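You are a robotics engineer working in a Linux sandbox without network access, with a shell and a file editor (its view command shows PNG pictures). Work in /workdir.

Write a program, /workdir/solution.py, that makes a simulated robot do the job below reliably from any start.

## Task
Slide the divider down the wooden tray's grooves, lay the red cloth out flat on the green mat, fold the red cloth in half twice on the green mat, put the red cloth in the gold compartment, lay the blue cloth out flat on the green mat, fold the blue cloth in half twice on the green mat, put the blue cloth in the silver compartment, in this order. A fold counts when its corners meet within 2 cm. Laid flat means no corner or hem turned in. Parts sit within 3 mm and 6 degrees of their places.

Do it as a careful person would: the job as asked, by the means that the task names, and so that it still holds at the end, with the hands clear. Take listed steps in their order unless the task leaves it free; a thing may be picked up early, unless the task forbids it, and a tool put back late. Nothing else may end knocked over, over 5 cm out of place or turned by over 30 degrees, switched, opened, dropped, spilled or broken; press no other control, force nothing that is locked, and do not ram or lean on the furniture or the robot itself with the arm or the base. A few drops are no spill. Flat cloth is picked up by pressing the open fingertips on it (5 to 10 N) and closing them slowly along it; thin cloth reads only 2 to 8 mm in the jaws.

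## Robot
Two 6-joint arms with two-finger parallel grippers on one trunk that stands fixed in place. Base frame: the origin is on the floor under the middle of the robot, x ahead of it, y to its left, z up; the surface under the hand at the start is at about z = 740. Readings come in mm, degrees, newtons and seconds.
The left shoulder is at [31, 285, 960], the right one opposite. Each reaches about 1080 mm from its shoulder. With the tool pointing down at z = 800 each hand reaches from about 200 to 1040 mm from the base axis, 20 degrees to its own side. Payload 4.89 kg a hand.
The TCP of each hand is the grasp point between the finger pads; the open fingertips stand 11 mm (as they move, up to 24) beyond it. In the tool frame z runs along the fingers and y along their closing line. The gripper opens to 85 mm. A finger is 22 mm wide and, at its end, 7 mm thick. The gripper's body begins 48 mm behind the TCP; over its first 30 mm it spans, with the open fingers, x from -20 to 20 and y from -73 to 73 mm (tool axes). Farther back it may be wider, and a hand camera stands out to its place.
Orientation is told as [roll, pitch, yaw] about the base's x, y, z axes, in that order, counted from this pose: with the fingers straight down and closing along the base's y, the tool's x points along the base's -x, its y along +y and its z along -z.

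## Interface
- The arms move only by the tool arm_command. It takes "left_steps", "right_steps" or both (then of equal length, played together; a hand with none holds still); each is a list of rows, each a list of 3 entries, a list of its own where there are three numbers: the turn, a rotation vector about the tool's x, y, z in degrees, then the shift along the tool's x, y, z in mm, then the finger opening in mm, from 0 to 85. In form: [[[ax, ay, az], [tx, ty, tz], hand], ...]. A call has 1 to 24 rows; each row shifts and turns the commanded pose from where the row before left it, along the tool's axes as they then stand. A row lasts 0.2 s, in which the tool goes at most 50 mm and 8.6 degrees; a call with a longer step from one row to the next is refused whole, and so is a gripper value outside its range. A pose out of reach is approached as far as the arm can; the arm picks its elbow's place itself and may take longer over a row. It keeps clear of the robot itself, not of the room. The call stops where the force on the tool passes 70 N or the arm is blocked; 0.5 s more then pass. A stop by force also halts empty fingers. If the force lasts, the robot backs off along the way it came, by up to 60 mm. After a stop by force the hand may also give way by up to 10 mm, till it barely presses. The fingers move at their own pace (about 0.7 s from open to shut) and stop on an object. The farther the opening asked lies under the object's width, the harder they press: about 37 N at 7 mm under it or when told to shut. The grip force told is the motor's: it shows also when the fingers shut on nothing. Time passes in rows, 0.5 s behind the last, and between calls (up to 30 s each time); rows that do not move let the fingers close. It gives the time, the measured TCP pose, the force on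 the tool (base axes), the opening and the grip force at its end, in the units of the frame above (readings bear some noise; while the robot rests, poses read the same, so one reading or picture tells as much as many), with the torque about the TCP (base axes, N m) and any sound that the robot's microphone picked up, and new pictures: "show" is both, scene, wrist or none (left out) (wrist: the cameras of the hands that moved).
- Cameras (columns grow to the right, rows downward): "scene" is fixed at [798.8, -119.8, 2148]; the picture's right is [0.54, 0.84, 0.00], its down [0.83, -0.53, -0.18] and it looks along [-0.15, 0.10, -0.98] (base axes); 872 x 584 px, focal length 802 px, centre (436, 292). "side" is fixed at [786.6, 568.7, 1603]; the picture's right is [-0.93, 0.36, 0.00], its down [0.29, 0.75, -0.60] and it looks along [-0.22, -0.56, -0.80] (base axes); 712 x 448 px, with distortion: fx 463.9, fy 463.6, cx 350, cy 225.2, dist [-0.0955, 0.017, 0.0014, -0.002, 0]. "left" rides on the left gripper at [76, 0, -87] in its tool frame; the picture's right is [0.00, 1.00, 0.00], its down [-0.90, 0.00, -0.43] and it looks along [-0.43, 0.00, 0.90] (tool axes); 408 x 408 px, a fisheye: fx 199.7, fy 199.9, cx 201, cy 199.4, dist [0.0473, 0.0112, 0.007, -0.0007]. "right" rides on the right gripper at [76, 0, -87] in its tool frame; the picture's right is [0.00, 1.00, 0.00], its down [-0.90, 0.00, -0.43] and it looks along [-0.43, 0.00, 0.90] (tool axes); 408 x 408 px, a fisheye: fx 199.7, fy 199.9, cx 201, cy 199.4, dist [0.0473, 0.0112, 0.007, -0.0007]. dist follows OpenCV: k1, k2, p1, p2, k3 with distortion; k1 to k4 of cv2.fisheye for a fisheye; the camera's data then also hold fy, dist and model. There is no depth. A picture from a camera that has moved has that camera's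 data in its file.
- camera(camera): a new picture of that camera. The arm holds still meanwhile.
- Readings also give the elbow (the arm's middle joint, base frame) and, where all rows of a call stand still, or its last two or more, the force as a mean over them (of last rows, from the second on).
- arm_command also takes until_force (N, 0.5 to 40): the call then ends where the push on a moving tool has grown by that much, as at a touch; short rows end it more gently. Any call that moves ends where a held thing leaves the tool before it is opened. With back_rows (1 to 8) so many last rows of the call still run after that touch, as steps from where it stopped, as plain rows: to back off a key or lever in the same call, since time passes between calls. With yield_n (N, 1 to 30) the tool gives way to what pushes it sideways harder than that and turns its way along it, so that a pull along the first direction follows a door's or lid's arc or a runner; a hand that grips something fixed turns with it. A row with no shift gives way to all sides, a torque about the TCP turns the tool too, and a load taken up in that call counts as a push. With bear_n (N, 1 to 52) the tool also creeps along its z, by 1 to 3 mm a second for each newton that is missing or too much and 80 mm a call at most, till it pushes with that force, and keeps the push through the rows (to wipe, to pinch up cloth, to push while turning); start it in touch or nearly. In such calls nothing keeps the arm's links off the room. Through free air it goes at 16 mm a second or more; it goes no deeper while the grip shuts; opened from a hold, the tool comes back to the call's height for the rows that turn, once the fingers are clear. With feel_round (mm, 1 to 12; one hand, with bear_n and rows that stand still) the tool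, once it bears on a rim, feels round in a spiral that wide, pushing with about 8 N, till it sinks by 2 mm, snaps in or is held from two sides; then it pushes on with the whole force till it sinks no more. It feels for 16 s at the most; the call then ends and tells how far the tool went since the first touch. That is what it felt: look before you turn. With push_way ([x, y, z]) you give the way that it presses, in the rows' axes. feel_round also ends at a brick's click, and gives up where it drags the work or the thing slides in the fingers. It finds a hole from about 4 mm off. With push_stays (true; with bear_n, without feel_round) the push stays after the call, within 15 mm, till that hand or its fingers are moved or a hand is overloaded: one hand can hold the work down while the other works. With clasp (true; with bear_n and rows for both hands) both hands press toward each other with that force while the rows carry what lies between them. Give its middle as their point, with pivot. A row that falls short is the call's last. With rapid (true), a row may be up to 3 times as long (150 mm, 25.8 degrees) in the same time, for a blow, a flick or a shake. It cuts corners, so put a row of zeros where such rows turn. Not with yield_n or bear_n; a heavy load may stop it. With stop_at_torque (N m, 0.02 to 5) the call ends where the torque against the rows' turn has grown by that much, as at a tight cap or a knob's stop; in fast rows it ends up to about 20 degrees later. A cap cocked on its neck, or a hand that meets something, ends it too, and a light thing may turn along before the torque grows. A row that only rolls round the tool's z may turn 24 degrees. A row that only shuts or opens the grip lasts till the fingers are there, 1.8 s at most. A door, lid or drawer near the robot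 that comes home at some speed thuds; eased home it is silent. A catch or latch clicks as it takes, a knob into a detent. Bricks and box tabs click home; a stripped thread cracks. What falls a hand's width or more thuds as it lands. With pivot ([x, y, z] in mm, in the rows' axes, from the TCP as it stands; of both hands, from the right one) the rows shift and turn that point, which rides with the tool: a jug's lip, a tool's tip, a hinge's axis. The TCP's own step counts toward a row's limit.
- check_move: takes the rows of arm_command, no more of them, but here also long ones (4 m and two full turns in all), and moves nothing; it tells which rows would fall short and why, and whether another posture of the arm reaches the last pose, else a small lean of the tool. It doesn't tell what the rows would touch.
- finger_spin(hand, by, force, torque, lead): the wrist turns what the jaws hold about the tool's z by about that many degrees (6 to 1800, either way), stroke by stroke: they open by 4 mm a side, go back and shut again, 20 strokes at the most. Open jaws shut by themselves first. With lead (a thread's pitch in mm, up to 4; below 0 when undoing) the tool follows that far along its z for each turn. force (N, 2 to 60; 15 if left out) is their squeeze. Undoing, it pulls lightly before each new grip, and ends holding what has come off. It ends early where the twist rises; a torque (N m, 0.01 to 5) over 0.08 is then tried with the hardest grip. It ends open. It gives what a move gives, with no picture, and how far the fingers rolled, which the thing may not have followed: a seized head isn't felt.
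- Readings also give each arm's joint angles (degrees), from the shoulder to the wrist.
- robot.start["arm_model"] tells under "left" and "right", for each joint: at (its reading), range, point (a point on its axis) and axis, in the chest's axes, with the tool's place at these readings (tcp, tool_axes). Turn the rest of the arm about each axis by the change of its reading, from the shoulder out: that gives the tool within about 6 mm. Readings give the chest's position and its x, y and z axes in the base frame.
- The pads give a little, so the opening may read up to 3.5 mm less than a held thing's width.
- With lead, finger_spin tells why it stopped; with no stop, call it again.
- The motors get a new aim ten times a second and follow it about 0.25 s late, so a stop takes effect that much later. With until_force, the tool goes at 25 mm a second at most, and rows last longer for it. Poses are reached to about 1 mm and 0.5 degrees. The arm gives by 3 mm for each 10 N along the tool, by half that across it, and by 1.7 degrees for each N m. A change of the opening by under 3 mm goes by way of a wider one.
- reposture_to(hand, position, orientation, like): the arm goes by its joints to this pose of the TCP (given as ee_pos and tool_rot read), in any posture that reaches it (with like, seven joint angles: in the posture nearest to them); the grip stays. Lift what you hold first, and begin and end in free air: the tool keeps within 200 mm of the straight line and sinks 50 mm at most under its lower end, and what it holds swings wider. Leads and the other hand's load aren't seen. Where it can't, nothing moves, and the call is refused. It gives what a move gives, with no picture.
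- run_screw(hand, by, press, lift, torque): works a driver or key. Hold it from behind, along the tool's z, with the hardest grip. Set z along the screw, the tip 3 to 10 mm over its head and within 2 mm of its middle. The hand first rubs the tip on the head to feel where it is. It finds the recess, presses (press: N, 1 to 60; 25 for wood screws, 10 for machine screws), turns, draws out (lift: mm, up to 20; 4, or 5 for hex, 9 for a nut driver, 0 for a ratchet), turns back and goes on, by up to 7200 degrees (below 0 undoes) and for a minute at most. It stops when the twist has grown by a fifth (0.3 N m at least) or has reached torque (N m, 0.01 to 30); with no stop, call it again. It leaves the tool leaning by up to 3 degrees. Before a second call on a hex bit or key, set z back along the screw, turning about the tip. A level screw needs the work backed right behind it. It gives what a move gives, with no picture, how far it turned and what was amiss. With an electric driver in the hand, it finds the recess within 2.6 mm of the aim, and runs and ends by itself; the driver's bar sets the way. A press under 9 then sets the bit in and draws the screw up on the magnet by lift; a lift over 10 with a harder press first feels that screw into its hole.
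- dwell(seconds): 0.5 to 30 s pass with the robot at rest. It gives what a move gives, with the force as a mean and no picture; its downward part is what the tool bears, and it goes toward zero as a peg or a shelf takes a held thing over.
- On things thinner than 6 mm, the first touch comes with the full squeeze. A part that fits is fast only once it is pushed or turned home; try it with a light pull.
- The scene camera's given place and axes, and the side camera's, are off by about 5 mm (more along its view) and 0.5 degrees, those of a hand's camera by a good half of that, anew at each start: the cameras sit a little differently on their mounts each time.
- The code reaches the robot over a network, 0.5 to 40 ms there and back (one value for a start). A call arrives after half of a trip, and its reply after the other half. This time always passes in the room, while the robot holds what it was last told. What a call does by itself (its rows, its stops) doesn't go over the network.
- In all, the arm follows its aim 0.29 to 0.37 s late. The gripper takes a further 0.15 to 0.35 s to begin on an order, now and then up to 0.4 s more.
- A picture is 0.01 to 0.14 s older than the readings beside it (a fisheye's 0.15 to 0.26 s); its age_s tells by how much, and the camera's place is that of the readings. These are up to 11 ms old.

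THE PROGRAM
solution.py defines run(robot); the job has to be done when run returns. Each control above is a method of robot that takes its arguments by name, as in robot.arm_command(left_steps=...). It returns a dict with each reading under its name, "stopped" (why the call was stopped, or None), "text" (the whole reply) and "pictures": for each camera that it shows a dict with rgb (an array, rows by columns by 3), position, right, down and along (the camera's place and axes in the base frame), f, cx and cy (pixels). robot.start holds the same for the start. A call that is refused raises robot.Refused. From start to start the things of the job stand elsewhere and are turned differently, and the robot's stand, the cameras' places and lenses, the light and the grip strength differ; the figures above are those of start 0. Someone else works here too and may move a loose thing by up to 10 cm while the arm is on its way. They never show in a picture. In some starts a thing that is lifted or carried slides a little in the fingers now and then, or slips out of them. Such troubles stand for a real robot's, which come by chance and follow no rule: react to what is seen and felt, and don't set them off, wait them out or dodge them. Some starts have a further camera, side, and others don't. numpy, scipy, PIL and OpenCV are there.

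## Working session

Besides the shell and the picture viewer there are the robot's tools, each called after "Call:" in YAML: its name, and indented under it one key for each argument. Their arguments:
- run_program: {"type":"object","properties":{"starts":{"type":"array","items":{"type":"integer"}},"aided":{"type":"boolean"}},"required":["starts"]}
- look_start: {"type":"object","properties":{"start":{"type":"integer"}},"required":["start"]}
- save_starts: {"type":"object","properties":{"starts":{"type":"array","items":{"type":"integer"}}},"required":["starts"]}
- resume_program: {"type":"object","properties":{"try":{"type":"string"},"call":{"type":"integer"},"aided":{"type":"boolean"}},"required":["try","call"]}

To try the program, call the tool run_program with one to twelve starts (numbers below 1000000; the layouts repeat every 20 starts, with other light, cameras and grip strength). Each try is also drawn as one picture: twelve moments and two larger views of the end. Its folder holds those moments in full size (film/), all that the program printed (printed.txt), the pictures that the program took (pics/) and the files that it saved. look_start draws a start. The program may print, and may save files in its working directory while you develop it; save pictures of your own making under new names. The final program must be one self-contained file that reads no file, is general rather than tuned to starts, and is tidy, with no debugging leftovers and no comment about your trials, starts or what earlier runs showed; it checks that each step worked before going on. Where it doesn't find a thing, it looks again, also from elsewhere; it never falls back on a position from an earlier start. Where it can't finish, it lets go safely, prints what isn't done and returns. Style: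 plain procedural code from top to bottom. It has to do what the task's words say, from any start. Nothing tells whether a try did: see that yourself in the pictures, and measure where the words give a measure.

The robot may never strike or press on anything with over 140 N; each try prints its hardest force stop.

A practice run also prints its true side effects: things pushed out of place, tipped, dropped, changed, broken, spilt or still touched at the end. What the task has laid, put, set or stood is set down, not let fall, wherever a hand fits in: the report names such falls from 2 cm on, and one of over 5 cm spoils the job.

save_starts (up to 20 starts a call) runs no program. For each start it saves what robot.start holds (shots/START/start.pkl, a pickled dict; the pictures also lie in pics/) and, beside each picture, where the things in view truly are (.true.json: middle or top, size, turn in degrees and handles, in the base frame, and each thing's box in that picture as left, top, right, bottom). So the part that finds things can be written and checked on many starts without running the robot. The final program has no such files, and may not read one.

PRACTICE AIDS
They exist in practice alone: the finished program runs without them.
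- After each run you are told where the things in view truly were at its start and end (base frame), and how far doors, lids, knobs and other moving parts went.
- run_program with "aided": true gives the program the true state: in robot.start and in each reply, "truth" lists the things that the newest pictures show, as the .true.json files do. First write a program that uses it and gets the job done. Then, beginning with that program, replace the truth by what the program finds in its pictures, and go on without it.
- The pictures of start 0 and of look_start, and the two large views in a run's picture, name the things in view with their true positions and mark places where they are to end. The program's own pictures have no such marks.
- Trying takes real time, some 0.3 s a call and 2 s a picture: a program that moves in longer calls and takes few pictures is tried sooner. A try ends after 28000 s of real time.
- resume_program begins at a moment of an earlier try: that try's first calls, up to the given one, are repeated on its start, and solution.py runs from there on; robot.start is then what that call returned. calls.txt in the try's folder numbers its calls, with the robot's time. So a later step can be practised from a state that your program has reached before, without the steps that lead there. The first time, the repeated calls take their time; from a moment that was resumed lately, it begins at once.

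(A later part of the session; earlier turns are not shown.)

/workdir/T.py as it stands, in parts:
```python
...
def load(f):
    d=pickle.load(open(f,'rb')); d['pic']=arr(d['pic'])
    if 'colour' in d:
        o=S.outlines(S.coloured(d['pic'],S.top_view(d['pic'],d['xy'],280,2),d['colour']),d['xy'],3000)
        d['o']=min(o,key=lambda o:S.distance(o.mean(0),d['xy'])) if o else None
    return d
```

```bash
cd /workdir; cat src/c_tray.py src/z_run.py src/e13.py; cat tg.py pl.py sq.py
```

```text
# ---------------------------------------------------------------- mat, tray and divider

TRAY = (348.0, 176.0)
RIM, FLOOR, WALL = 39.0, 4.0, 6.0
DIVIDER = (163.0, 5.0, 46.0)
DIVIDER_TOP = 49.0              # as it stands in its block


def mat_in(picture):
    patches = outlines(coloured(picture, top_view(picture, AHEAD, 550, 0), 'green'), AHEAD, 60000)
    return bounding_box(max(patches, key=area))[0] if patches else None


def feel_mat():
    """Touches the mat with the shut fingers to learn its height."""
    hand = 'left'
    move({hand: [(at(state['mat'], state['z'] + TIP + 40), None, 0)]}, rest=2)
    if move({hand: [shifted(hand, z=-70)]}, step=4, until_force=3):
        state['z'] = place_of(hand)[2] - TIP + 0.3 * state['reply'][hand + '_wrist_force'][2]
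    log('MAT Z', state['z'])  #dbg
    move({hand: [shifted(hand, z=90)]})


def tray_in(picture):
    """Middle and long direction of the wooden frame that fits the tray best."""
    wood = coloured(picture, top_view(picture, AHEAD, 600, RIM / 2), 'wood').astype(np.float32)
    wood = cv2.resize(wood[:-1, :-1], (300, 300), interpolation=cv2.INTER_AREA)
    grid = np.dstack(np.meshgrid(*[np.arange(-220, 221, 4)] * 2, indexing='ij'))
    best, best_score = None, 0.4
    for turn in range(-90, 90, 3):
        way = heading(turn)
        out = np.maximum(np.abs(grid @ way) - TRAY[0] / 2, np.abs(grid @ across(way)) - TRAY[1] / 2) + WALL / 2
        frame, beside = np.abs(out) < 5, np.abs(np.abs(out) - 30) < 5
        score = cv2.filter2D(wood, -1, frame / frame.sum() - beside / beside.sum(), borderType=cv2.BORDER_CONSTANT)
        if score.max() > best_score:
            cell = np.array(np.unravel_index(score.argmax(), score.shape))
            best, best_score = (AHEAD + 4 * cell - 598, way), score.max()
    log('TRAY SCORE', best_score)  #dbg
    return best


def wood_edge(picture, middle, outward, stations, reach, height):
    """The straight line at which wood ends, sought at stations along an edge through middle; or None."""
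    steps = np.arange(-reach, reach, 0.25)
    view = plane_view(picture, middle, across(outward), stations, -steps, height)
    wood = coloured(picture, view, 'wood')
    change = np.linalg.norm(gaussian_filter1d(view, 2, axis=1, order=1), axis=2)
    points = []
    for station, is_wood, steep in zip(stations, wood, change):
        ends = np.nonzero(is_wood[:-1] & ~is_wood[1:])[0]
        ends = [end for end in ends if 6 < end < len(steps) - 8 and is_wood[end - 6:end].all()]
        if ends:
            k = ends[0] - 6 + np.argmax(steep[ends[0] - 6:ends[0] + 7])
            points.append(middle + station * across(outward) + steps[k] * outward)
    points = np.array(points)
    for limit in (6, 3, 1.5, 0.8):
        if len(points) < 0.3 * len(stations):
            return None
        x, y, x0, y0 = cv2.fitLine(points.astype(np.float32), cv2.DIST_L1, 0, 0.01, 0.01).ravel()
        points = points[np.abs((points - [x0, y0]) @ across([x, y])) < limit]
    return fit_line(points) if len(points) > 1 else None


def measure_tray(picture, middle, way):
    """The tray's exact middle and direction from its rim, seen from above; or None."""
    for reach in (20, 6):
        lines = []
        for k in range(4):
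            outward, half = turned(way, 90 * k), TRAY[1 - k % 2] / 2 - 12
            lines.append(wood_edge(picture, middle + outward * TRAY[k % 2] / 2, outward,
                                   np.arange(-half, half, 1.5), reach, RIM))
        if any(line is None for line in lines):
            return None
        a, b, c, d = [crossing(lines[k - 1], lines[k]) for k in range(4)]
        middle, way = crossing((a, c - a), (b, d - b)), unit(a + b - c - d)
    size = np.array([distance(a + b, c + d), distance(a + d, b + c)]) / 2
    log('TRAY', middle, angle_of(way), size)  #dbg
    return (middle, way) if np.abs(size / TRAY - 1).max() < 0.04 else None


def read_labels(picture, middle, way):
    """1 if the gold compartment lies along way, -1 if against it, else None. GOLD is the stouter word."""
    slenderness = []
    for sign in (1, -1):
        grey = plane_view(picture, middle + sign * way * TRAY[0] / 4, way,
                          np.arange(-55.0, 55), np.arange(-66.0, 66), FLOOR)[..., 1]
        ink = np.argwhere(grey < 0.68 * cv2.dilate(cv2.blur(grey, (5, 5)), np.ones((21, 21))))
        if len(ink) < 150:
            return None
        extent = np.diff(np.percentile(ink, [2, 98], axis=0), axis=0)
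        slenderness.append(extent.max() / extent.min())
    log('LABELS', slenderness)  #dbg
    return None if max(slenderness) < 1.12 * min(slenderness) else 1 if slenderness[0] < slenderness[1] else -1


def hand_yaw(way):
    """Yaw at which the left hand's fingers close across way."""
    return wrap(angle_of(way), 180, -80)


def locate_tray():
    """Finds the tray and keeps it with its direction from the gold to the silver compartment."""
    for height in (150, 190, 130):
        rough = search(tray_in)
        if rough is None:
            return False
        yaw = hand_yaw(across(rough[1]))
        picture = view_from('left', rough[0] + heading(yaw) * 50, height, yaw)
        save(picture, 'tray')  #dbg
        tray = measure_tray(picture, *rough)
        gold = tray and read_labels(picture, *tray)
        if gold:
            state['tray'] = (tray[0], -gold * tray[1])
            return True
    return False


def divider_in(picture):
    """Rough middle and direction of the divider's top edge: the slim piece of wood nearest to the mat."""
    found = []
    wood = coloured(picture, top_view(picture, state['mat'], 480, DIVIDER_TOP), 'wood')
    for outline in outlines(wood, state['mat'], 500):
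        hull = cv2.convexHull(outline.astype(np.float32))[:, 0].astype(float)
        spans = np.linalg.norm(hull[:, None] - hull, axis=2)
        a, b = hull[list(np.unravel_index(spans.argmax(), spans.shape))]
        if abs(spans.max() - DIVIDER[0]) < 30 and bounding_box(outline)[3] < 90:
            found.append(((a + b) / 2, unit(a - b)))
    found = [bar for bar in found if distance(bar[0], state['mat']) < 420]
    return min(found, key=lambda bar: distance(bar[0], state['mat']), default=None)


def measure_divider(picture, middle, way, stations, height):
    """Middle and direction of the divider's top edge, seen end-on from over the end that lies against way."""
    sides = [wood_edge(picture, middle, sign * across(way), -sign * stations, 14, height) for sign in (1, -1)]
    if any(side is None for side in sides):
        return None
    way = unit(sum(side[1] * np.sign(side[1] @ way) for side in sides))
    a, b = [crossing(side, (middle, across(way))) for side in sides]
    middle = (a + b) / 2
    end = wood_edge(picture, middle - way * DIVIDER[0] / 2, -way, np.linspace(-1.2, 1.2, 7), 25, height)
    log('BAR', 'width', distance(a, b), 'end', end and end[0])  #dbg
    if end is None or not 3 < distance(a, b) < 12:
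        return None
    return middle + way * ((end[0] - middle) @ way + DIVIDER[0] / 2), way


ENDS = np.r_[-76:-50, 50:76].astype(float)


def pick_divider():
    """Takes the standing divider by the middle of its top edge."""
    hand, aim = 'left', None
    for _ in range(8):
        aim = aim or search(divider_in)
        if aim is None:
            return False
        yaw = hand_yaw(aim[1])
        picture = view_from(hand, aim[0], DIVIDER_TOP + 60, yaw)
        save(picture, 'divider')  #dbg
        seen = measure_divider(picture, aim[0], heading(yaw), ENDS, DIVIDER_TOP)
        log('DIVIDER', seen and seen[0], seen and angle_of(seen[1]), *[(t['centre'], t['yaw']) for t in [truth('dark divider')] if t])  #dbg
        if seen is None or distance(seen[0], aim[0]) > 4 or abs(seen[1] @ across(aim[1])) > 0.03:
            aim = seen or divider_in(picture)
            continue
        grasp = at(seen[0], state['z'] + DIVIDER_TOP)
        move({hand: [(grasp + [0, 0, 35], down(hand_yaw(seen[1])), 30)]})
        if not move({hand: [(grasp, None, None)]}, step=5, rest=2, until_force=8):
            move({hand: [(None, None, 10), (None, None, 0)]}, rest=2)
            if 1 < opening_of(hand) < 8:
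                move({hand: [shifted(hand, z=20)]}, step=8)
                move({hand: [shifted(hand, z=35)]})
                if opening_of(hand) > 1:
                    return True
        move({hand: [(None, None, 30), shifted(hand, z=90)]})
        aim = None
    return False


def divider_pose(point, offset, height, yaw, pitch=0.0):
    """Waypoint that brings a point of the held divider, given in the tool frame, to offset and height."""
    axes = tilted(across(heading(yaw)), -pitch) @ down(yaw)
    return at(offset, state['z'] + height) - axes @ point, axes, None


def insert_divider():
    """Sets the held divider's near corner between the walls, levels it and slides it down to the floor."""
    hand = 'left'
    for _ in range(4):
        middle, way = state['tray']
        yaw = hand_yaw(across(way))
        move({hand: [(at(middle - way * 25, state['z'] + RIM + DIVIDER[2] + 22), down(yaw), None)]}, step=35, rest=3)
        picture = snap(hand)
        save(picture, 'hover')  #dbg
        tray = measure_tray(picture, middle, way)
        log('HELD', opening_of(hand), *[(t['centre'], t['yaw'], t['tilt']) for t in [truth('dark divider'), truth('wooden cloth tray')] if t])  #dbg
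        if opening_of(hand) < 1:
            return False
        if tray is None:
            rough = tray_in(picture)
            if rough is not None:
                state['tray'] = (rough[0], rough[1] * np.sign(rough[1] @ way))
            continue
        state['tray'] = middle, way = tray
        yaw = hand_yaw(across(way))
        along = heading(yaw)
        corner = np.array([DIVIDER[0] / 2, 0, DIVIDER[2] - 7])
        wall = middle - along * (TRAY[1] / 2 - WALL)
        move({hand: [divider_pose(corner, wall + along * 4, RIM + 12, yaw, 5)]}, step=20, rest=1)
        if not move({hand: [divider_pose(corner, wall + along * 4, RIM, yaw, 5)]}, step=4, rest=1, until_force=5):
            move({hand: [divider_pose(corner, wall - along * 1.0, RIM, yaw, 5)]}, step=2, rest=1)
            level = [divider_pose(corner, wall - along * 1.5, RIM, yaw, pitch) for pitch in (4, 3, 2, 1, 0)]
            if not move({hand: level}, rest=1, until_force=6):
                move({hand: [divider_pose(corner, wall - along * 1.0, FLOOR + 7 - 6, yaw)]}, step=4, until_force=12)
        depth = place_of(hand)[2] - DIVIDER[2] - state['z'] - FLOOR
        log('DEPTH', depth)  #dbg
        if depth < 8:
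            move({hand: [(None, None, 30)]}, rest=1)
            move({hand: [shifted(hand, z=60)]}, step=20)
            return True
        move({hand: [(at(place_of(hand), state['z'] + RIM + DIVIDER[2] + 22), None, None)]}, step=15)
    return False


def divider_seated():
    """Checks that the divider stands across the tray's middle, and presses it home."""
    hand = 'left'
    middle, way = state['tray']
    yaw = hand_yaw(across(way))
    picture = view_from(hand, middle, 120, yaw)
    save(picture, 'seated')  #dbg
    state['tray'] = middle, way = measure_tray(picture, middle, way) or state['tray']
    bar = measure_divider(picture, middle, heading(yaw), np.arange(-62.0, 62), FLOOR + DIVIDER[2])
    if bar is None or abs((bar[0] - middle) @ way) > 3 or abs(bar[1] @ way) > 0.04:
        return False
    top = state['z'] + FLOOR + DIVIDER[2] + TIP
    move({hand: [(at(middle, top + 14), down(yaw + 90), 0)]}, rest=1)
    touched = move({hand: [(at(middle, top - 9), None, None)]}, step=3, until_force=12)
    proud = place_of(hand)[2] - top
    log('PROUD', touched is not None, proud)  #dbg
    move({hand: [shifted(hand, z=60)]})
    return bool(touched) and proud < 2.5


def fit_divider():
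    for _ in range(3):
        if pick_divider() and insert_divider() and divider_seated():
            return True
        let_go()
    return False


def get_ready():
    """Finds the mat and the tray, and checks the hand cameras."""
    state['mat'] = search(mat_in)
    if state['mat'] is None:
        return False
    for hand in ('right', 'left'):
        calibrate(hand)
    feel_mat()
    return locate_tray()


def run(robot):
    begin(robot)
    steps = [('finding the mat and the tray', get_ready, ()),
             ('sliding the divider down its grooves', fit_divider, ()),
             ('folding the red cloth and putting it in the gold compartment', pack, ('red', -1)),
             ('folding the blue cloth and putting it in the silver compartment', pack, ('blue', 1))]
    try:
        while steps and steps[0][1](*steps[0][2]):
            steps.pop(0)
    except robot.Refused as refusal:
        print('The robot refused a move:', refusal)
    except Exception:  #dbg
        log(traceback.format_exc())  #dbg
    let_go()
    for name, _, _ in steps:
        print('Not done:', name)


def get_ready():
    """Finds the mat and the tray, and checks the hand cameras."""
    state['mat'] = search(mat_in)
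    if state['mat'] is None:
        return False
    for hand in ('right', 'left'):
        calibrate(hand)
    feel_mat()
    return locate_tray()


def run(robot):
    begin(robot)
    steps = [('finding the mat and the tray', get_ready, ()),
             ('folding the red cloth and putting it in the gold compartment', pack, ('red', -1)),
             ('folding the blue cloth and putting it in the silver compartment', pack, ('blue', 1))]
    try:
        while steps and steps[0][1](*steps[0][2]):
            steps.pop(0)
    except robot.Refused as refusal:
        print('The robot refused a move:', refusal)
    except Exception:  #dbg
        log(traceback.format_exc())  #dbg
    let_go()
    for name, _, _ in steps:
        print('Not done:', name)
import sys,glob,cv2,numpy as np,re
# tg.py run tag size cols [half] [filter regex on MEASURES width lo,hi]
run,tag,size,cols=sys.argv[1],sys.argv[2],int(sys.argv[3]),int(sys.argv[4]); half=int(sys.argv[5]) if len(sys.argv)>5 else 170
lo,hi=[float(x) for x in sys.argv[6].split(',')] if len(sys.argv)>6 else (0,999)
ims=[]
for d in sorted(glob.glob(f'runs/{run}'),key=lambda d:int(d.split('start')[1].split('_')[0])):
    L=open(d+'/log.txt').read().splitlines()
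    for i,l in enumerate(L):
        w=l.split()
        if len(w)>3 and w[1]=='LOOK' and re.match(tag,w[3]):
            m=L[i+1].split('MEASURES')[1] if i+1<len(L) and 'MEASURES' in L[i+1] else ''
            if m and not lo<float(m.split()[0])<hi: continue
            im=cv2.imread(d+'/v%02d.png'%int(w[2]))[280-half:280+half,280-half:280+half]
            im=(255*(im/255.)**0.8).astype(np.uint8)
            im=cv2.resize(im,(size,size),interpolation=cv2.INTER_AREA if size<2*half else cv2.INTER_CUBIC)
            name=d.split('start')[1]+':'+w[2]
            cv2.putText(im,name,(2,size-6),0,0.55,(0,255,255),2); ims.append(im)
            print(name,w[3],m,'top',w[-1] if 'top' in l else '')
while len(ims)%cols: ims.append(np.zeros_like(ims[0]))
cv2.imwrite('pics/a.png',np.vstack([np.hstack(ims[i:i+cols]) for i in range(0,len(ims),cols)]))
import glob,re,sys
for f in sorted(glob.glob(f'runs/{sys.argv[1]}/log.txt'),key=lambda d:int(d.split('start')[1].split('/')[0].split('_')[0])):
    out=[]
    for l in open(f):
        if 'LOOK' in l: out.append('|'+l.split()[2]+':'+l.split()[3])
        if 'PINCH' in l: out.append(l.split('PINCH')[1].strip().replace(' ',''))
        if 'VARIANT' in l and len(sys.argv)>2: out.append(l.split(None,3)[3].strip().replace(' ',''))
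        if 'left the tool' in l: out.append('SLIP')
        elif 'out of reach' in l: out.append('REACH')
        elif 'EXTRA' in l and 'stopped' in l and 'changed by as much' not in l: out.append('STOP:'+l.split('EXTRA')[1][10:70].strip())
        if 'Error' in l: out.append(l.strip()[:60])
    print(f.split('start')[1].split('/')[0],' '.join(out))
import sys,glob,cv2,numpy as np
# sq.py run starts size cols [lo hi]: sequences wrapped
run,starts,size,cols=sys.argv[1],sys.argv[2].split(','),int(sys.argv[3]),int(sys.argv[4])
lo=int(sys.argv[5]) if len(sys.argv)>5 else 0; hi=int(sys.argv[6]) if len(sys.argv)>6 else 999
ims=[]
for s in starts:
    fs=sorted(glob.glob(f'runs/{run}_start{s}/v*.png'),key=lambda f:int(f.split('/v')[-1][:-4]))[lo:hi]
    for f in fs:
        im=cv2.resize(cv2.imread(f)[65:-85,75:-75],(size,size),interpolation=cv2.INTER_AREA)
        cv2.putText(im,s+':'+f.split('/v')[-1][:-4],(2,size-5),0,0.45,(0,255,255),1); ims.append(im)
    while len(ims)%cols: ims.append(np.zeros((size,size,3),np.uint8))
cv2.imwrite('pics/a.png',np.vstack([np.hstack(ims[i:i+cols]) for i in range(0,len(ims),cols)]))
```

```bash
cd /workdir; python3 pl.py '013_*' v; python3 tg.py '013_*' 'once|again|stowed' 330 4 150
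```

```text
0 |1:it0 |2:pile [3.0] |3:it1 [0.0,0.0] |4:it2 [2.0] |5:it3 [2.1] |6:it4 [1.7,1.8] |7:it5 [2.0,3.1] |8:it6 [2.0] |9:it7 [0.0] |10:it8 [1.7,2.3] |11:it9 [18,26] [1.7,1.8] |12:it10 [1.6,0.1] |13:it11 [1.5,1.7] |14:it12 [2.9,2.1] |15:it13 [12,34] [2.3,0.0] if state['reply']['clock'] > BUDGET: raise RuntimeError('bud RuntimeError: budget
1 |1:it0 |2:pile [3.2] |3:it1 [1.4] |4:it2 [1.9,3.5] |5:it3 [12,34] [2.5,1.8] |6:it4 middle 54 [2.6,9.9] |7:once |8:it0 [2.0,2.0] |9:it1 [12,26] [2.1,0.9] |10:it2 [3.1,1.8] |11:it3 [2.0] |12:it4 [2.6,1.9] |13:it5 [2.2,2.0] |14:it6 [12,34] [2.4,2.3] |15:it7 [12,26] [1.4,1.9] if state['reply']['clock'] > BUDGET: raise RuntimeError('bud RuntimeError: budget
2 |1:it0 |2:pile [2.5] |3:it1 [4.1,1.8] |4:it2 [12,34] [2.3,1.5] |5:it3 [12,34] [1.1,1.9] |6:it4 [0.0,3.1] |7:it5 [2.0] |8:it6 [2.0,1.8] |9:it7 [2.4,1.9] |10:it8 [18,26] [2.0,1.9] REACH REACH REACH |11:it9 [1.9,1.9] |12:it10 [2.1,1.9] |13:it11 [12,34] [2.6,8.9] |14:it12 [1.9] if state['reply']['clock'] > BUDGET: raise RuntimeError('bud RuntimeError: budget
3 |1:it0 |2:pile [6.9] |3:it1 [2.2,2.4] |4:it2 [1.6,2.0] |5:it3 [12,34] [1.9,2.2] |6:it4 middle 54 [8.9,7.7] |7:once [11,0] 50 [3.2,3.3] |8:again 26 0 [1.7,0.0] |9:again 32 -6 [2.5,4.0] |10:stowed |11:it0 |12:pile [4.5] |13:it1 [1.7] |14:it2 |15:pile |16:pile |17:pile
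4 |1:it0 |2:pile [2.7] |3:it1 [12,34] [2.4,1.9] |4:it2 [12,26] [1.9,1.6] |5:it3 [18,26] [1.4,1.7] REACH REACH |6:it4 [5.3,0.0] |7:it5 [2.6,1.6] SLIP |8:it6 [1.4] SLIP |9:it7 [2.3] SLIP |10:it8 [1.7] SLIP |11:it9 [2.6] SLIP |12:it10 [0.1] |13:it11 [1.7] SLIP |14:it12 [1.8,2.5] SLIP |15:it13 [2.2] SLIP if state['reply']['clock'] > BUDGET: raise RuntimeError('bud RuntimeError: budget
5 |1:it0 |2:pile [1.5] |3:it1 [1.6,2.6] |4:it2 [2.1,2.1] |5:it3 [18,26] [1.3,2.2] |6:it4 [12,26] [2.3,0.0] |7:it5 [18,26] [1.9,0.1] |8:it6 [2.1,2.2] |9:it7 [12,26] [2.4,1.1] SLIP |10:it8 [18,26] [2.6,2.0] |11:it9 [18,26] [2.2,0.0] |12:it10 [2.5,2.2] |13:it11 [1.8,2.0] |14:it12 [1.9,1.6] |15:it13 [12,34] [1.8,1.7] if state['reply']['clock'] > BUDGET: raise RuntimeError('bud RuntimeError: budget
6 |1:it0 |2:pile [2.1] |3:it1 [3.4] |4:it2 [0.9,2.1] |5:it3 [12,26] [1.9,0.9] |6:it4 [1.8,0.1] |7:it5 [1.7] |8:it6 [1.9] |9:it7 [2.2] |10:it8 [2.1] |11:it9 [2.0,1.6] |12:it10 [1.3,0.0] |13:it11 [2.7] |14:it12 [2.0] |15:it13 [2.3] if state['reply']['clock'] > BUDGET: raise RuntimeError('bud RuntimeError: budget
7 |1:it0 |2:pile [6.6] |3:it1 [1.3,2.3] |4:it2 [12,34] [2.0,1.7] |5:it3 middle 54 [10.1,2.2] |6:once [6,-3] 40 [2.4,2.3] |7:again 32 0 [1.5,2.9] |8:stowed |9:it0 |10:pile [1.1] |11:it1 [12,26] [3.4,1.7] |12:it2 [12,34] [0.1,2.3] |13:it3 [12,34] [0.3,2.1] |14:it4 [18,26] [1.8,1.4] |15:it5 [12,34] [2.5,2.8] |16:it6 [1.6,0.0] |17:it7 [2.0,1.8] if state['reply']['clock'] > BUDGET: raise RuntimeError('bud RuntimeError: budget
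8 |1:it0 |2:pile [2.6] |3:it1 [18,26] [0.5,2.6] |4:it2 [1.9,1.8] |5:it3 [1.8,1.3] |6:it4 [1.9,2.2] |7:it5 [1.9,1.9] |8:it6 [18,26] [0.0,2.1] |9:it7 [12,34] [0.0,2.1] |10:it8 [2.2,2.0] |11:it9 [12,34] [0.0,2.0] |12:it10 [18,26] [0.0,2.0] |13:it11 [0.1,4.6] |14:it12 [12,26] [1.2,1.3] REACH REACH |15:it13 [1.8,2.1] |16:it14 [2.0,2.0] if state['reply']['clock'] > BUDGET: raise RuntimeError('bud RuntimeError: budget
9 |1:it0 |2:pile [2.4] |3:it1 [1.9] |4:it2 [3.2,2.1] |5:it3 [2.2,2.6] |6:it4 [2.2,2.3] |7:it5 [18,26] [2.0,0.8] |8:it6 [18,26] [1.7,1.4] |9:it7 middle 54 [9.6,9.6] |10:once [8,1] 40 [2.7,3.1] |11:again 32 0 [2.2,2.1] |12:stowed |13:it0 |14:pile [0.0] |15:it1 |16:pile [2.0] if state['reply']['clock'] > BUDGET: raise RuntimeError('bud RuntimeError: budget
10 |1:it0 |2:pile [6.0] |3:it1 [1.9] |4:it2 [1.7,3.1] |5:it3 [18,26] [0.0,1.8] |6:it4 [18,26] [0.0,1.7] |7:it5 [1.9,2.7] |8:it6 [12,26] [1.4,1.9] |9:it7 [12,26] [0.9,2.3] SLIP |10:it8 [3.0,2.0] |11:it9 [1.7,1.5] |12:it10 [12,26] [0.3,2.0] |13:it11 [18,26] [0.0,0.8] |14:it12 [2.0,1.7] |15:it13 [0.2,2.0] |16:it14 [1.8,2.2] if state['reply']['clock'] > BUDGET: raise RuntimeError('bud RuntimeError: budget
11 |1:it0 |2:pile [2.6] |3:it1 [1.7,2.3] SLIP |4:it2 |5:pile [4.5,2.0] SLIP |6:it3 |7:pile [1.7,3.7] |8:it4 [2.1,2.9] SLIP |9:it5 |10:pile [12,34] [2.4,2.9] |11:it6 [2.3,0.5] |12:it7 [12,26] [1.9,1.4] |13:it8 [12,34] [0.0,2.0] |14:it9 [12,26] [0.2,1.9] |15:it10 [1.8,1.3] |16:it11 [18,26] [0.7,2.0] if state['reply']['clock'] > BUDGET: raise RuntimeError('bud RuntimeError: budget
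1:7 once  top 754.0
3:7 once  top 757.0
3:8 again  126.7 130.5 stray [3.5, 2.5, 0.8, 1.7] blunt [4.0, 4.6, 1.6, 2.1] askew 1.9 sides [130.4, 128.7, 130.7, 124.7] reach [-40.1, -41.0, 50.4, 51.3] top 766.0
3:9 again  123.4 132.6 stray [4.1, 4.4, 0.8, 1.8] blunt [3.7, 9.1, 4.6, 2.6] askew 0.66 sides [129.8, 127.7, 135.6, 119.2] reach [-29.8, -35.9, 54.8, 60.9] top 764.0
3:10 stowed  107.2 137.0 stray [6.4, 1.4, 2.7, 2.8] blunt [7.6, 5.8, 1.5, 3.8] askew 14.5 sides [136.1, 103.7, 137.9, 110.8] reach [138.0, 116.2, 199.5, 221.2] top 770.0
7:6 once  top 756.0
7:7 again  126.5 135.1 stray [3.8, 2.8, 8.0, 7.6] blunt [7.9, 2.0, 11.4, 9.2] askew 6.3 sides [126.3, 125.8, 143.9, 127.8] reach [-54.2, 38.6, 47.6, -45.2] top 763.0
7:8 stowed  122.8 128.2 stray [6.2, 3.7, 2.8, 10.1] blunt [8.5, 5.0, 3.5, 10.0] askew 15.6 sides [119.9, 124.7, 136.5, 121.4] reach [127.9, 120.5, 205.2, 212.6] top 768.0
9:10 once  top 756.0
9:11 again  125.6 126.8 stray [0.5, 7.1, 0.7, 1.4] blunt [3.4, 6.7, 4.1, 2.0] askew 5.3 sides [125.1, 124.9, 128.6, 126.2] reach [44.5, -43.4, -43.3, 44.6] top 764.0
9:12 stowed  112.9 124.9 stray [3.2, 2.8, 1.8, 1.9] blunt [3.9, 5.6, 5.4, 2.4] askew 9.2 sides [126.4, 112.8, 123.5, 113.0] reach [126.8, 121.1, 202.9, 208.6] top 769.0
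```

View /workdir/pics/a.png

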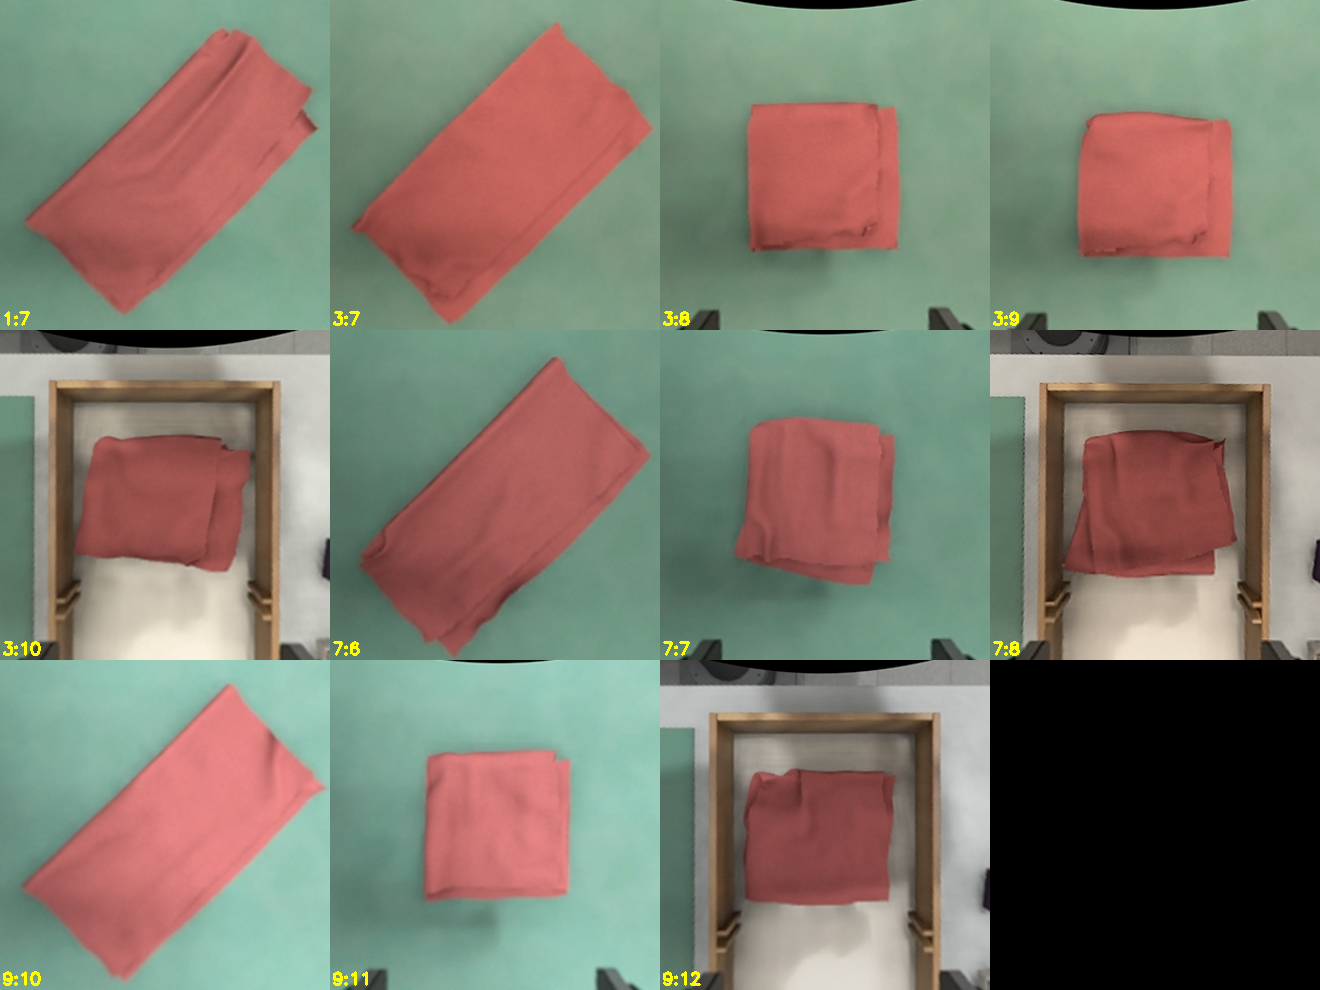

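```bash
cd /workdir; cat pp.py; grep -B12 -A3 'PINCH \[0.0, 2.1\]' runs/013_start8/log.txt | cut -c1-260 | head -50; python3 - <<'E'
import pickle
d=pickle.load(open('runs/013_start8/v08.pkl','rb')); print(d['truth'])
E
```

```text
import glob,re,sys
# per pinch: kind, then per hand: z after approach, z after bear (force), z after close, opening
for f in sorted(glob.glob(f'runs/{sys.argv[1]}/log.txt'),key=lambda d:int(d.split('start')[1].split('/')[0].split('_')[0])):
    L=open(f).read().splitlines()
    z0=[float(l.split()[-1]) for l in L if 'MAT Z' in l]
    z0=z0[0] if z0 else 741
    for i,l in enumerate(L):
        if 'PINCH' in l and 'no touch' not in l:
            j=i-1
            while 'LOOK' not in L[j] : j-=1
            nxt=next((x.split()[3] for x in L[i:] if 'LOOK' in x),'')
            if len(sys.argv)>2 and not nxt.startswith(sys.argv[2]): continue
            mv=[x for x in L[j:i] if ' move ' in x]
            out=[]
            for h in 'lr':
                s=[]
                for m in mv[1:]:
                    g=re.search(r'\| %s e(\[.*?\]) p(\[.*?\]) r(\[.*?\]) f(\[.*?\]) o(\S+) g(\S+)'%h,m)
                    if g: 
                        p=eval(g[2]);fo=eval(g[4]); s.append('%.1f(%d)'%(p[2]-25-z0,fo[2])); last=g
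                if s: out.append(h+':'+' '.join(s)+' o'+last[5]+' g'+last[6])
            print(f.split('start')[1].split('/')[0],nxt,' | '.join(out),'dt',[round(float(b.split()[0])-float(a.split()[0]),1) for a,b in zip(mv[1:],mv[2:])])
 177.7 move 16 real 20 | l e[2, 0, 3] p[706.5, 99.7, 784.6] r[0, 0, -90] f[0, 0, 0] o1.9 g30 | r e[0, 1, -1] p[704.9, -69.5, 780.3] r[0, 0, 90] f[0, 1, 0] o2.3 g30
 179.5 move 4 real 5 | l e[1, 0, 1] p[715.9, 100.2, 882.9] r[0, 0, -90] f[0, 0, 0] o19.8 g0 | r e[0, 0, 1] p[715.2, -70.3, 882.8] r[0, 0, 90] f[0, 0, 0] o19.8 g0
 182.7 move 13 real 3 | r e[1, -1, 1] p[667.7, 13.5, 936.7] r[0, 0, 0] f[-1, 0, 2] o85.3 g0 | l e[1, 0, 3] p[521.3, 420.4, 1002.6] r[0, 0, -45] f[0, 0, 0] o19.8 g0
 182.7 LOOK 8 it6 area 55253.9 box [249.5, 242.8] mid [613.4, -5.3] top 769.0
 182.7 MEASURES 228.7 242.4 stray [3.3, 13.2, 5.0, 3.6] blunt [2.9, 6.1, 16.1, 1.4] askew 9.0 sides [245.5, 239.8, 239.8, 217.7] reach [-89.9, -103.2, 61.1, 74.5]
 182.7 HEM [[[507.4, 125.0], [0.641, -0.767]], [[489.0, -114.7], [0.75, 0.662]], True]
 182.7 VARIANT corner [18, 26]
 186.9 move 16 real 3 | l e[0, 0, 1] p[527.0, 101.5, 876.5] r[0, 0, -140] f[0, 0, 0] o25.8 g0 | r e[1, -1, 0] p[513.5, -94.9, 875.8] r[0, 0, 132] f[0, 0, 0] o26.0 g0
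 188.3 move 4 real 2 | l e[0, -1, 1] p[527.3, 100.5, 770.7] r[0, 0, -140] f[1, 0, 0] o25.8 g0 | r e[0, -1, 0] p[512.0, -95.2, 769.8] r[0, 0, 131] f[0, -1, -1] o26.0 g0
 189.4 move 2 real 3 | l e[0, -1, -3] p[527.3, 100.7, 766.8] r[0, 0, -140] f[0, -1, 3] o25.8 g0 | r e[0, -1, -3] p[512.2, -95.1, 766.5] r[0, 0, 131] f[0, -1, 4] o26.0 g0
 190.4 move 2 real 3 | l e[0, 0, 0] p[527.3, 100.6, 766.7] r[0, 0, -140] f[-1, 0, 8] o25.8 g0 | r e[0, 0, 0] p[512.4, -95.0, 766.4] r[0, 0, 131] f[-1, 0, 7] o26.0 g0
 192.7 move 8 real 9 | l e[1, 0, 0] p[536.5, 91.0, 766.7] r[0, 0, -140] f[-2, 2, 6] o0.0 g1 | r e[0, 0, 0] p[522.5, -86.1, 766.8] r[0, 0, 131] f[-2, 0, 8] o2.1 g20
 192.7 PINCH [0.0, 2.1]
 193.7 move 2 real 5 | l e[0, 0, 0] p[536.6, 90.8, 766.7] r[0, 0, -140] f[0, 0, 3] o0.0 g1 | r e[0, 0, 0] p[522.7, -86.1, 766.8] r[0, 0, 131] f[-1, -1, 4] o2.1 g20
 196.2 move 9 real 8 | l e[-1, 0, 0] p[527.4, 100.9, 766.5] r[0, 0, -140] f[1, -1, 3] o25.4 g0 | r e[0, 0, 0] p[512.5, -94.6, 766.5] r[0, 0, 131] f[0, 2, 5] o26.2 g0
 197.4 move 3 real 2 | l e[-1, -1, -1] p[526.6, 99.7, 865.2] r[0, 0, -140] f[0, 0, -1] o25.4 g0 | r e[1, -2, -1] p[513.2, -96.8, 865.7] r[0, 0, 131] f[0, 0, 0] o25.8 g0
 201.7 move 18 real 4 | r e[1, -1, -2] p[667.4, 13.8, 933.3] r[0, 0, 0] f[0, 0, 0] o85.3 g0 | l e[0, -1, -3] p[519.6, 419.0, 996.9] r[0, 0, -45] f[-1, 0, 0] o25.4 g0
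 201.7 LOOK 9 it7 area 55126.7 box [249.8, 241.1] mid [613.4, -5.0] top 769.0
 201.7 MEASURES 227.3 243.7 stray [3.9, 12.8, 5.1, 3.4] blunt [4.2, 7.8, 17.1, 0.9] askew 9.5 sides [246.2, 237.7, 241.6, 216.9] reach [-89.3, -103.6, 60.6, 74.9]
 201.7 HEM [[[511.4, 126.4], [0.569, -0.822]], [[492.6, -115.6], [0.688, 0.725]], True]
 201.7 VARIANT corner [12, 34]
 206.0 move 17 real 4 | l e[0, -1, -2] p[528.1, 101.7, 873.8] r[0, 0, -145] f[1, 0, 0] o33.6 g0 | r e[-1, -1, -2] p[511.6, -95.5, 873.3] r[0, 0, 137] f[0, 0, 0] o34.5 g0
 207.4 move 4 real 3 | l e[-1, 0, -4] p[527.0, 102.8, 765.8] r[0, 0, -145] f[-1, 0, 3] o33.6 g1 | r e[-1, -1, -2] p[511.5, -95.3, 767.5] r[0, 0, 136] f[-1, 0, 0] o34.5 g0
 208.5 move 2 real 4 | l e[-1, 0, -4] p[527.0, 102.7, 765.7] r[0, 0, -145] f[-2, 0, 8] o34.1 g1 | r e[-1, -1, -4] p[511.8, -95.4, 765.5] r[0, 0, 136] f[-2, 0, 7] o34.8 g1
 211.1 move 10 real 14 | l e[0, 1, 1] p[536.9, 89.3, 766.5] r[0, 0, -145] f[0, 0, 7] o0.0 g1 | r e[0, 0, 1] p[523.7, -83.3, 766.7] r[0, 0, 137] f[-2, -2, 6] o2.1 g18
 211.1 PINCH [0.0, 2.1]
 212.2 move 2 real 5 | l e[0, 0, 0] p[536.8, 89.1, 766.6] r[0, 0, -145] f[0, 0, 2] o0.0 g1 | r e[0, 0, 0] p[523.5, -83.3, 766.7] r[0, 0, 137] f[-1, -1, 5] o2.1 g19
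 214.6 move 9 real 9 | l e[0, -1, 0] p[527.0, 102.3, 766.1] r[0, 0, -145] f[1, -2, 4] o34.0 g0 | r e[0, 1, -1] p[511.8, -94.7, 765.9] r[0, 0, 137] f[2, 0, 3] o33.7 g0
 215.9 move 3 real 3 | l e[0, 2, -2] p[527.2, 104.2, 864.2] r[0, 0, -145] f[0, 0, 0] o34.0 g0 | r e[0, 0, -3] p[511.4, -94.8, 863.1] r[0, 0, 137] f[0, 0, 0] o33.7 g0
{'name': 'red cloth', 'centre': [618.0, -7.0, 746.0], 'corners': [[489.0, -110.0, 750.0], [700.0, -117.0, 754.0], [715.0, 108.0, 753.0], [507.0, 127.0, 742.0]], 'top_z': 769.0}
```

```bash
cd /workdir; python3 sq.py 013 8,10 220 8 2 16
```

```text
(no output)
```

View /workdir/pics/a.png

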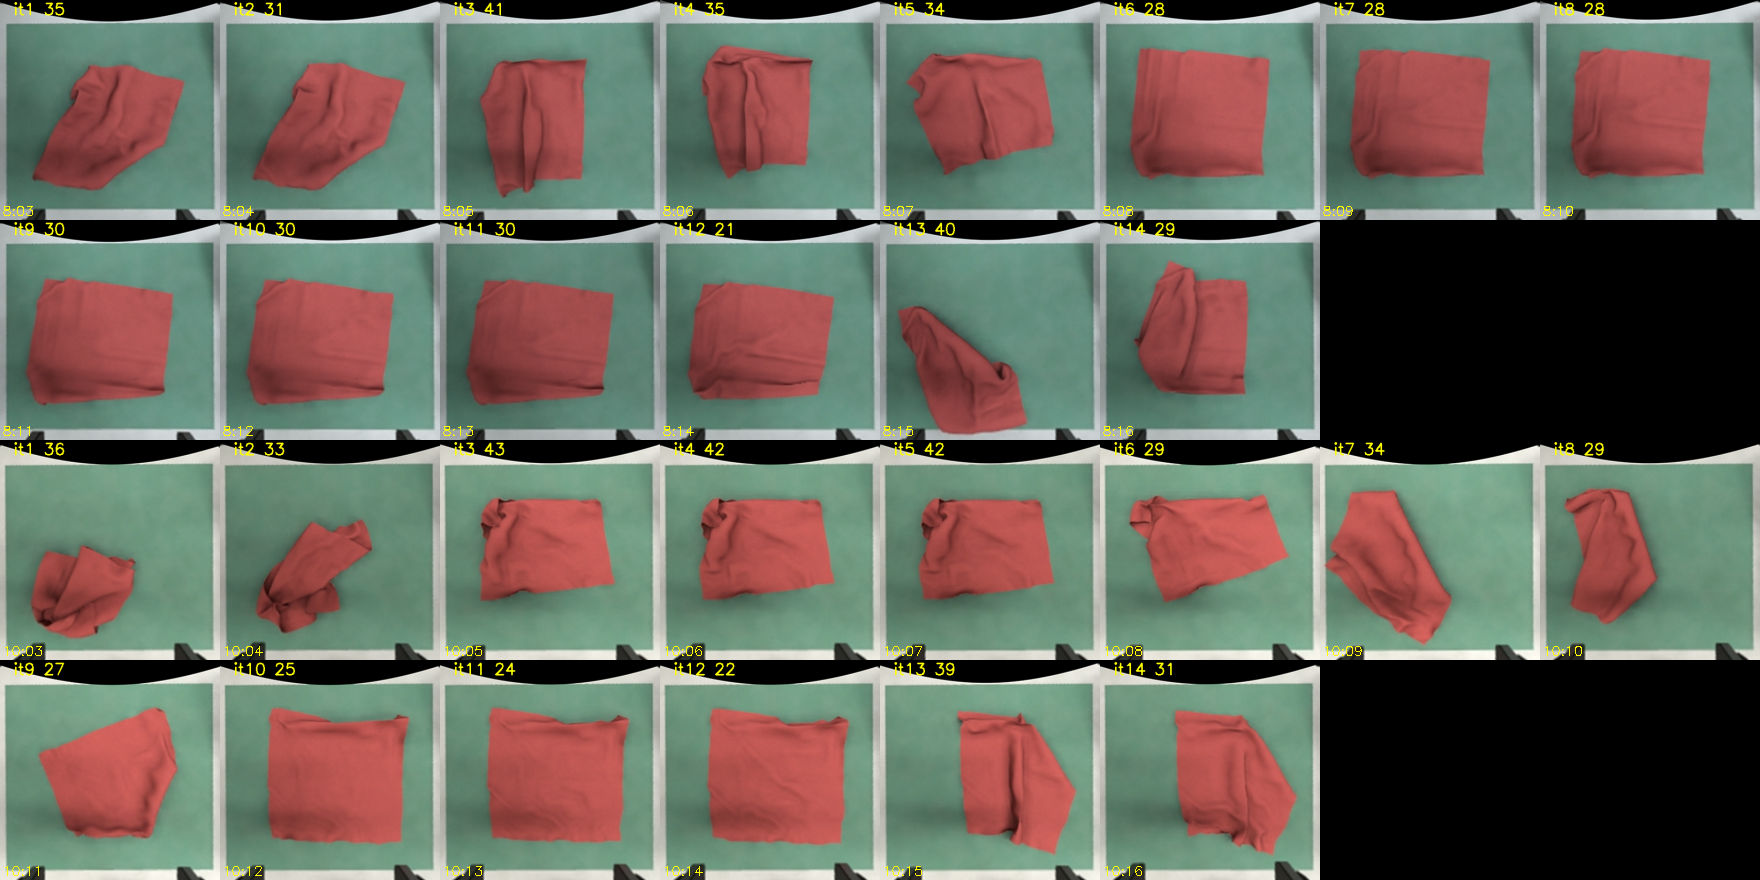

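```bash
cd /workdir; python3 pl.py '012_*' | cut -c1-900; python3 sq.py 012 0,1,2,3 190 10 2 22
```

```text
8 
9 |1:it0 |2:pile [1.7] |3:it1 [8.5,0.0] |4:it2 [1.1,2.7] |5:it3 [2.0,1.8] |6:it4 [2.0,2.1] |7:it5 [1.9,1.7] |8:it6 [1.6,2.3] |9:it7 [1.8,1.5] |10:it8 [1.9,3.4] |11:it9 [1.8,1.8] |12:it10 [2.0,2.4] |13:it11 [2.0,2.3] |14:it12 [1.8,2.9] |15:it13 [2.4,1.6] |16:it14 [2.4,2.1] |17:it15 [2.0,0.0] |18:it16 [2.4,1.9] |19:it17 [2.0,2.0] |20:it18 [2.0,1.1] |21:it19 [1.7,3.4] |22:it20 [2.2,1.6] |23:it21 [2.1,1.7] if state['reply']['clock'] > BUDGET: raise RuntimeError('bud RuntimeError: budget
10 |1:it0 |2:pile [1.6] |3:it1 [1.9,1.6] |4:it2 |5:it3 [1.3,1.7] SLIP |6:once |7:it0 [1.6,1.8] |8:it1 [1.7,2.0] |9:it2 |10:it3 [1.6,0.0] |11:once |12:it0 [1.7,2.0] |13:it1 [1.7,1.5] |14:once |15:it0 [1.5,1.6] |16:it1 |17:it2 [1.6,1.7] |18:once [1.6,2.1] |19:again [2.9,3.0] |20:stowed |21:it0 |22:pile [0.0] |23:it1 |24:pile [1.9] |25:it2 [1.8,2.3] |26:it3 [2.0,2.1] |27:it4 [1.5,1.4] |28:it5 [1.8,2.0] |29:it6 [1.6,2.4] |30:it7 [2.0,1.9] |31:it8 [1.5,1.4] |32:it9 [1.8,2.1] if state['reply']['clock'] > BUDGET: raise RuntimeError('bud RuntimeError: budget
11 |1:it0 |2:pile [2.1] |3:it1 [2.2,2.4] |4:it2 [1.8,2.0] |5:it3 |6:it4 [1.8,1.9] |7:it5 |8:it6 [1.9,1.9] |9:once |10:it0 [2.0,1.7] |11:it1 [1.9,0.0] |12:it2 [1.9,2.0] |13:it3 [2.0,1.8] |14:it4 [2.0,1.8] |15:it5 [2.0,2.1] |16:it6 [2.1,2.0] |17:it7 [1.9,2.1] |18:it8 [1.9,1.8] |19:it9 |20:it10 [2.3,2.1] |21:it11 |22:it12 [1.9,2.1] |23:it13 |24:it14 [2.0,1.8] |25:once |26:it0 [3.1,1.7] |27:it1 [0.2,2.0] |28:it2 [2.1,2.0] |29:it3 [2.0,2.0] |30:it4 [2.0,1.9] |31:it5 |32:it6 [2.0,2.1] if state['reply']['clock'] > BUDGET: raise RuntimeError('bud RuntimeError: budget
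12 SLIP |1:it0 |2:pile [2.0] |3:it1 [2.2,1.2] |4:it2 [1.9,1.4] |5:it3 |6:it4 [1.3,0.0] |7:once |8:it0 [2.0,1.8] |9:it1 [2.0,1.7] |10:it2 |11:it3 [0.0,1.9] |12:once |13:it0 [2.2,2.1] |14:it1 |15:it2 [1.8,0.2] |16:once |17:it0 [2.2,1.5] |18:it1 [2.0,1.9] |19:it2 |20:it3 [0.0,1.6] |21:once |22:it0 [2.0,2.4] |23:it1 [1.9,2.1] |24:it2 |25:it3 [1.9,2.3] |26:it4 |27:it5 [1.3,1.8] SLIP |28:once |29:it0 [2.0,2.1] |30:it1 [2.2,2.3] |31:it2 [1.5,0.0] |32:once
13 |1:it0 |2:pile [2.4] |3:it1 [1.5,0.6] |4:it2 [2.2,1.7] |5:it3 [1.9,0.4] |6:it4 [1.8,1.9] |7:it5 |8:it6 [2.0,1.9] |9:it7 [2.4,2.1] |10:it8 [2.1,2.0] |11:it9 |12:it10 [0.0,0.0] |13:once |14:it0 [2.2,2.1] |15:it1 |16:it2 [1.8,2.0] |17:it3 [1.9,1.8] |18:it4 |19:it5 [2.0,0.0] |20:it6 [8.5,2.1] |21:it7 |22:it8 [1.9,1.3] |23:once [0.3,0.1] |24:again |25:it0 [1.6,1.9] |26:it1 [2.1,2.0] |27:it2 |28:it3 [1.7,1.8] |29:once [2.5,2.6] |30:again SLIP [3.2,3.8] |31:stowed |32:it0 |33:pile [1.5] if state['reply']['clock'] > BUDGET: raise RuntimeError('bud RuntimeError: budget
14 |1:it0 |2:pile [3.0] |3:it1 [2.0,1.7] |4:it2 [0.9,1.6] SLIP |5:it3 [2.1,1.7] |6:it4 [1.9,1.5] |7:it5 |8:it6 [1.5,1.5] |9:once |10:it0 [1.9,2.0] |11:it1 [1.7,1.6] |12:once |13:it0 [1.5,1.5] |14:it1 [1.8,2.0] |15:it2 [1.3,0.1] |16:once |17:it0 [1.9,1.6] |18:it1 [0.6,1.2] |19:once |20:it0 [1.8,1.5] |21:it1 [1.1,1.6] SLIP |22:once [2.1,2.2] |23:again [1.9,2.1] |24:stowed |25:it0 |26:pile [2.3] |27:it1 [1.8,1.4] |28:it2 [1.7,1.8] |29:it3 [0.2,1.5] |30:it4 [2.1,2.0] |31:it5 [1.7,1.4] if state['reply']['clock'] > BUDGET: raise RuntimeError('bud RuntimeError: budget
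15 |1:it0 |2:pile [2.0] |3:it1 [1.5,2.2] |4:it2 [2.0,1.1] |5:it3 |6:it4 [1.7,1.9] |7:it5 |8:it6 [1.7,0.0] |9:once |10:it0 [1.8,0.2] |11:it1 [2.0,2.0] |12:it2 |13:it3 [2.0,1.5] |14:once |15:it0 [1.6,1.7] |16:it1 [1.4,1.9] |17:it2 |18:it3 [1.8,1.4] |19:it4 |20:it5 [1.9,1.7] |21:it6 |22:it7 [2.0,1.7] |23:once [0.1,3.2] |24:again |25:it0 [1.8,3.0] |26:it1 [1.3,1.7] |27:it2 [1.4,0.0] |28:it3 [2.1,1.5] |29:it4 [2.1,1.9] |30:it5 [1.8,2.1] |31:it6 [2.0,1.7] |32:it7 [1.9,1.6] |33:it8 [1.7,1.9] if state['reply']['clock'] > BUDGET: raise RuntimeError('bud RuntimeError: budget
16 |1:it0 |2:pile [2.4] |3:it1 [1.7,2.5] |4:it2 [1.4] |5:it3 [2.1] |6:it4 [2.1] |7:it5 [1.6] |8:it6 [1.7] |9:it7 [1.6,2.0] |10:it8 [8.5] |11:it9 [1.6,1.6] |12:it10 [2.0,1.6] |13:it11 [1.9] |14:it12 [2.8,2.1] |15:it13 [1.4,2.6] |16:it14 [1.2] |17:it15 [1.6] |18:it16 [1.5] |19:it17 [1.6] |20:it18 [1.8] |21:it19 [2.1] |22:it20 [1.6] |23:it21 [2.5] |24:it22 [1.5,1.4] |25:it23 [2.1,2.2] if state['reply']['clock'] > BUDGET: raise RuntimeError('bud RuntimeError: budget
17 |1:it0 |2:pile [2.2] |3:it1 [1.8,2.6] |4:it2 [1.9,1.7] |5:it3 [2.2,1.9] |6:it4 [3.8,1.7] |7:once |8:it0 [1.8,1.9] |9:it1 [2.4,0.1] |10:it2 [1.9,1.6] |11:it3 [1.7,0.0] |12:once |13:it0 [2.1,1.0] |14:it1 |15:it2 [2.1,1.7] |16:it3 |17:it4 [0.0,1.5] |18:once |19:it0 [2.0,0.9] |20:it1 |21:it2 [2.0,1.8] |22:it3 |23:it4 [1.2,2.0] SLIP |24:once |25:it0 [0.0,2.2] |26:it1 [1.5,2.0] |27:it2 [2.2,2.1] |28:it3 |29:it4 [0.1,2.0] |30:it5 [1.4,2.0] |31:it6 |32:it7 [2.0,1.4] |33:once [1.9,4.0] |34:again |35:it0 [0.0,1.1] |36:it1 [0.0,2.2] if state['reply']['clock'] > BUDGET: raise RuntimeError('bud RuntimeError: budget
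18 |1:it0 |2:pile [1.7] |3:it1 [2.0,1.8] |4:it2 [2.8,8.7] |5:it3 [0.2,1.9] |6:it4 [2.1,8.2] |7:it5 [1.3,1.6] |8:it6 [3.8,2.1] |9:it7 [2.2] |10:it8 [2.1,2.2] |11:it9 [1.4,4.3] SLIP |12:it10 [1.8] |13:it11 [1.5,1.3] |14:it12 [1.6,2.0] |15:it13 |16:it14 [0.2,2.1] |17:it15 [1.7,1.9] |18:it16 |19:it17 [2.3,2.0] |20:it18 [1.9,1.9] |21:it19 [0.0,2.1] |22:it20 [1.6,1.8] |23:it21 |24:it22 [2.0,1.9] |25:it23 [1.4,2.2]
19 |1:it0 |2:pile [2.6] |3:it1 [1.6,2.4] |4:it2 [0.0,8.3] |5:it3 [8.4,1.5] |6:it4 [1.9,1.5] |7:it5 [1.7,1.8] |8:it6 [1.8,1.9] |9:it7 [2.0,0.8] |10:it8 [1.5,2.0] |11:it9 [1.5,1.9] |12:it10 [1.7,1.8] |13:it11 [1.6,2.1] |14:it12 [0.1,1.9] |15:it13 [1.9,7.9] |16:it14 [1.6,1.9] |17:it15 [1.9,2.0] |18:it16 |19:it17 [1.7,2.9] |20:it18 [1.6,1.6] |21:it19 [2.1,2.4] |22:it20 [1.5,1.6] |23:it21 |24:it22 [1.7,1.9] |25:it23 [2.3,2.7] if state['reply']['clock'] > BUDGET: raise RuntimeError('bud RuntimeError: budgetTraceback (most recent call last):
  File "/workdir/sq.py", line 12, in <module>
    cv2.imwrite('pics/a.png',np.vstack([np.hstack(ims[i:i+cols]) for i in range(0,len(ims),cols)]))
                             ~~~~~~~~~^^^^^^^^^^^^^^^^^^^^^^^^^^^^^^^^^^^^^^^^^^^^^^^^^^^^^^^^^^^^
    return _nx.concatenate(arrs, 0, dtype=dtype, casting=casting)
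           ~~~~~~~~~~~~~~~^^^^^^^^^^^^^^^^^^^^^^^^^^^^^^^^^^^^^^^
ValueError: need at least one array to concatenate
```

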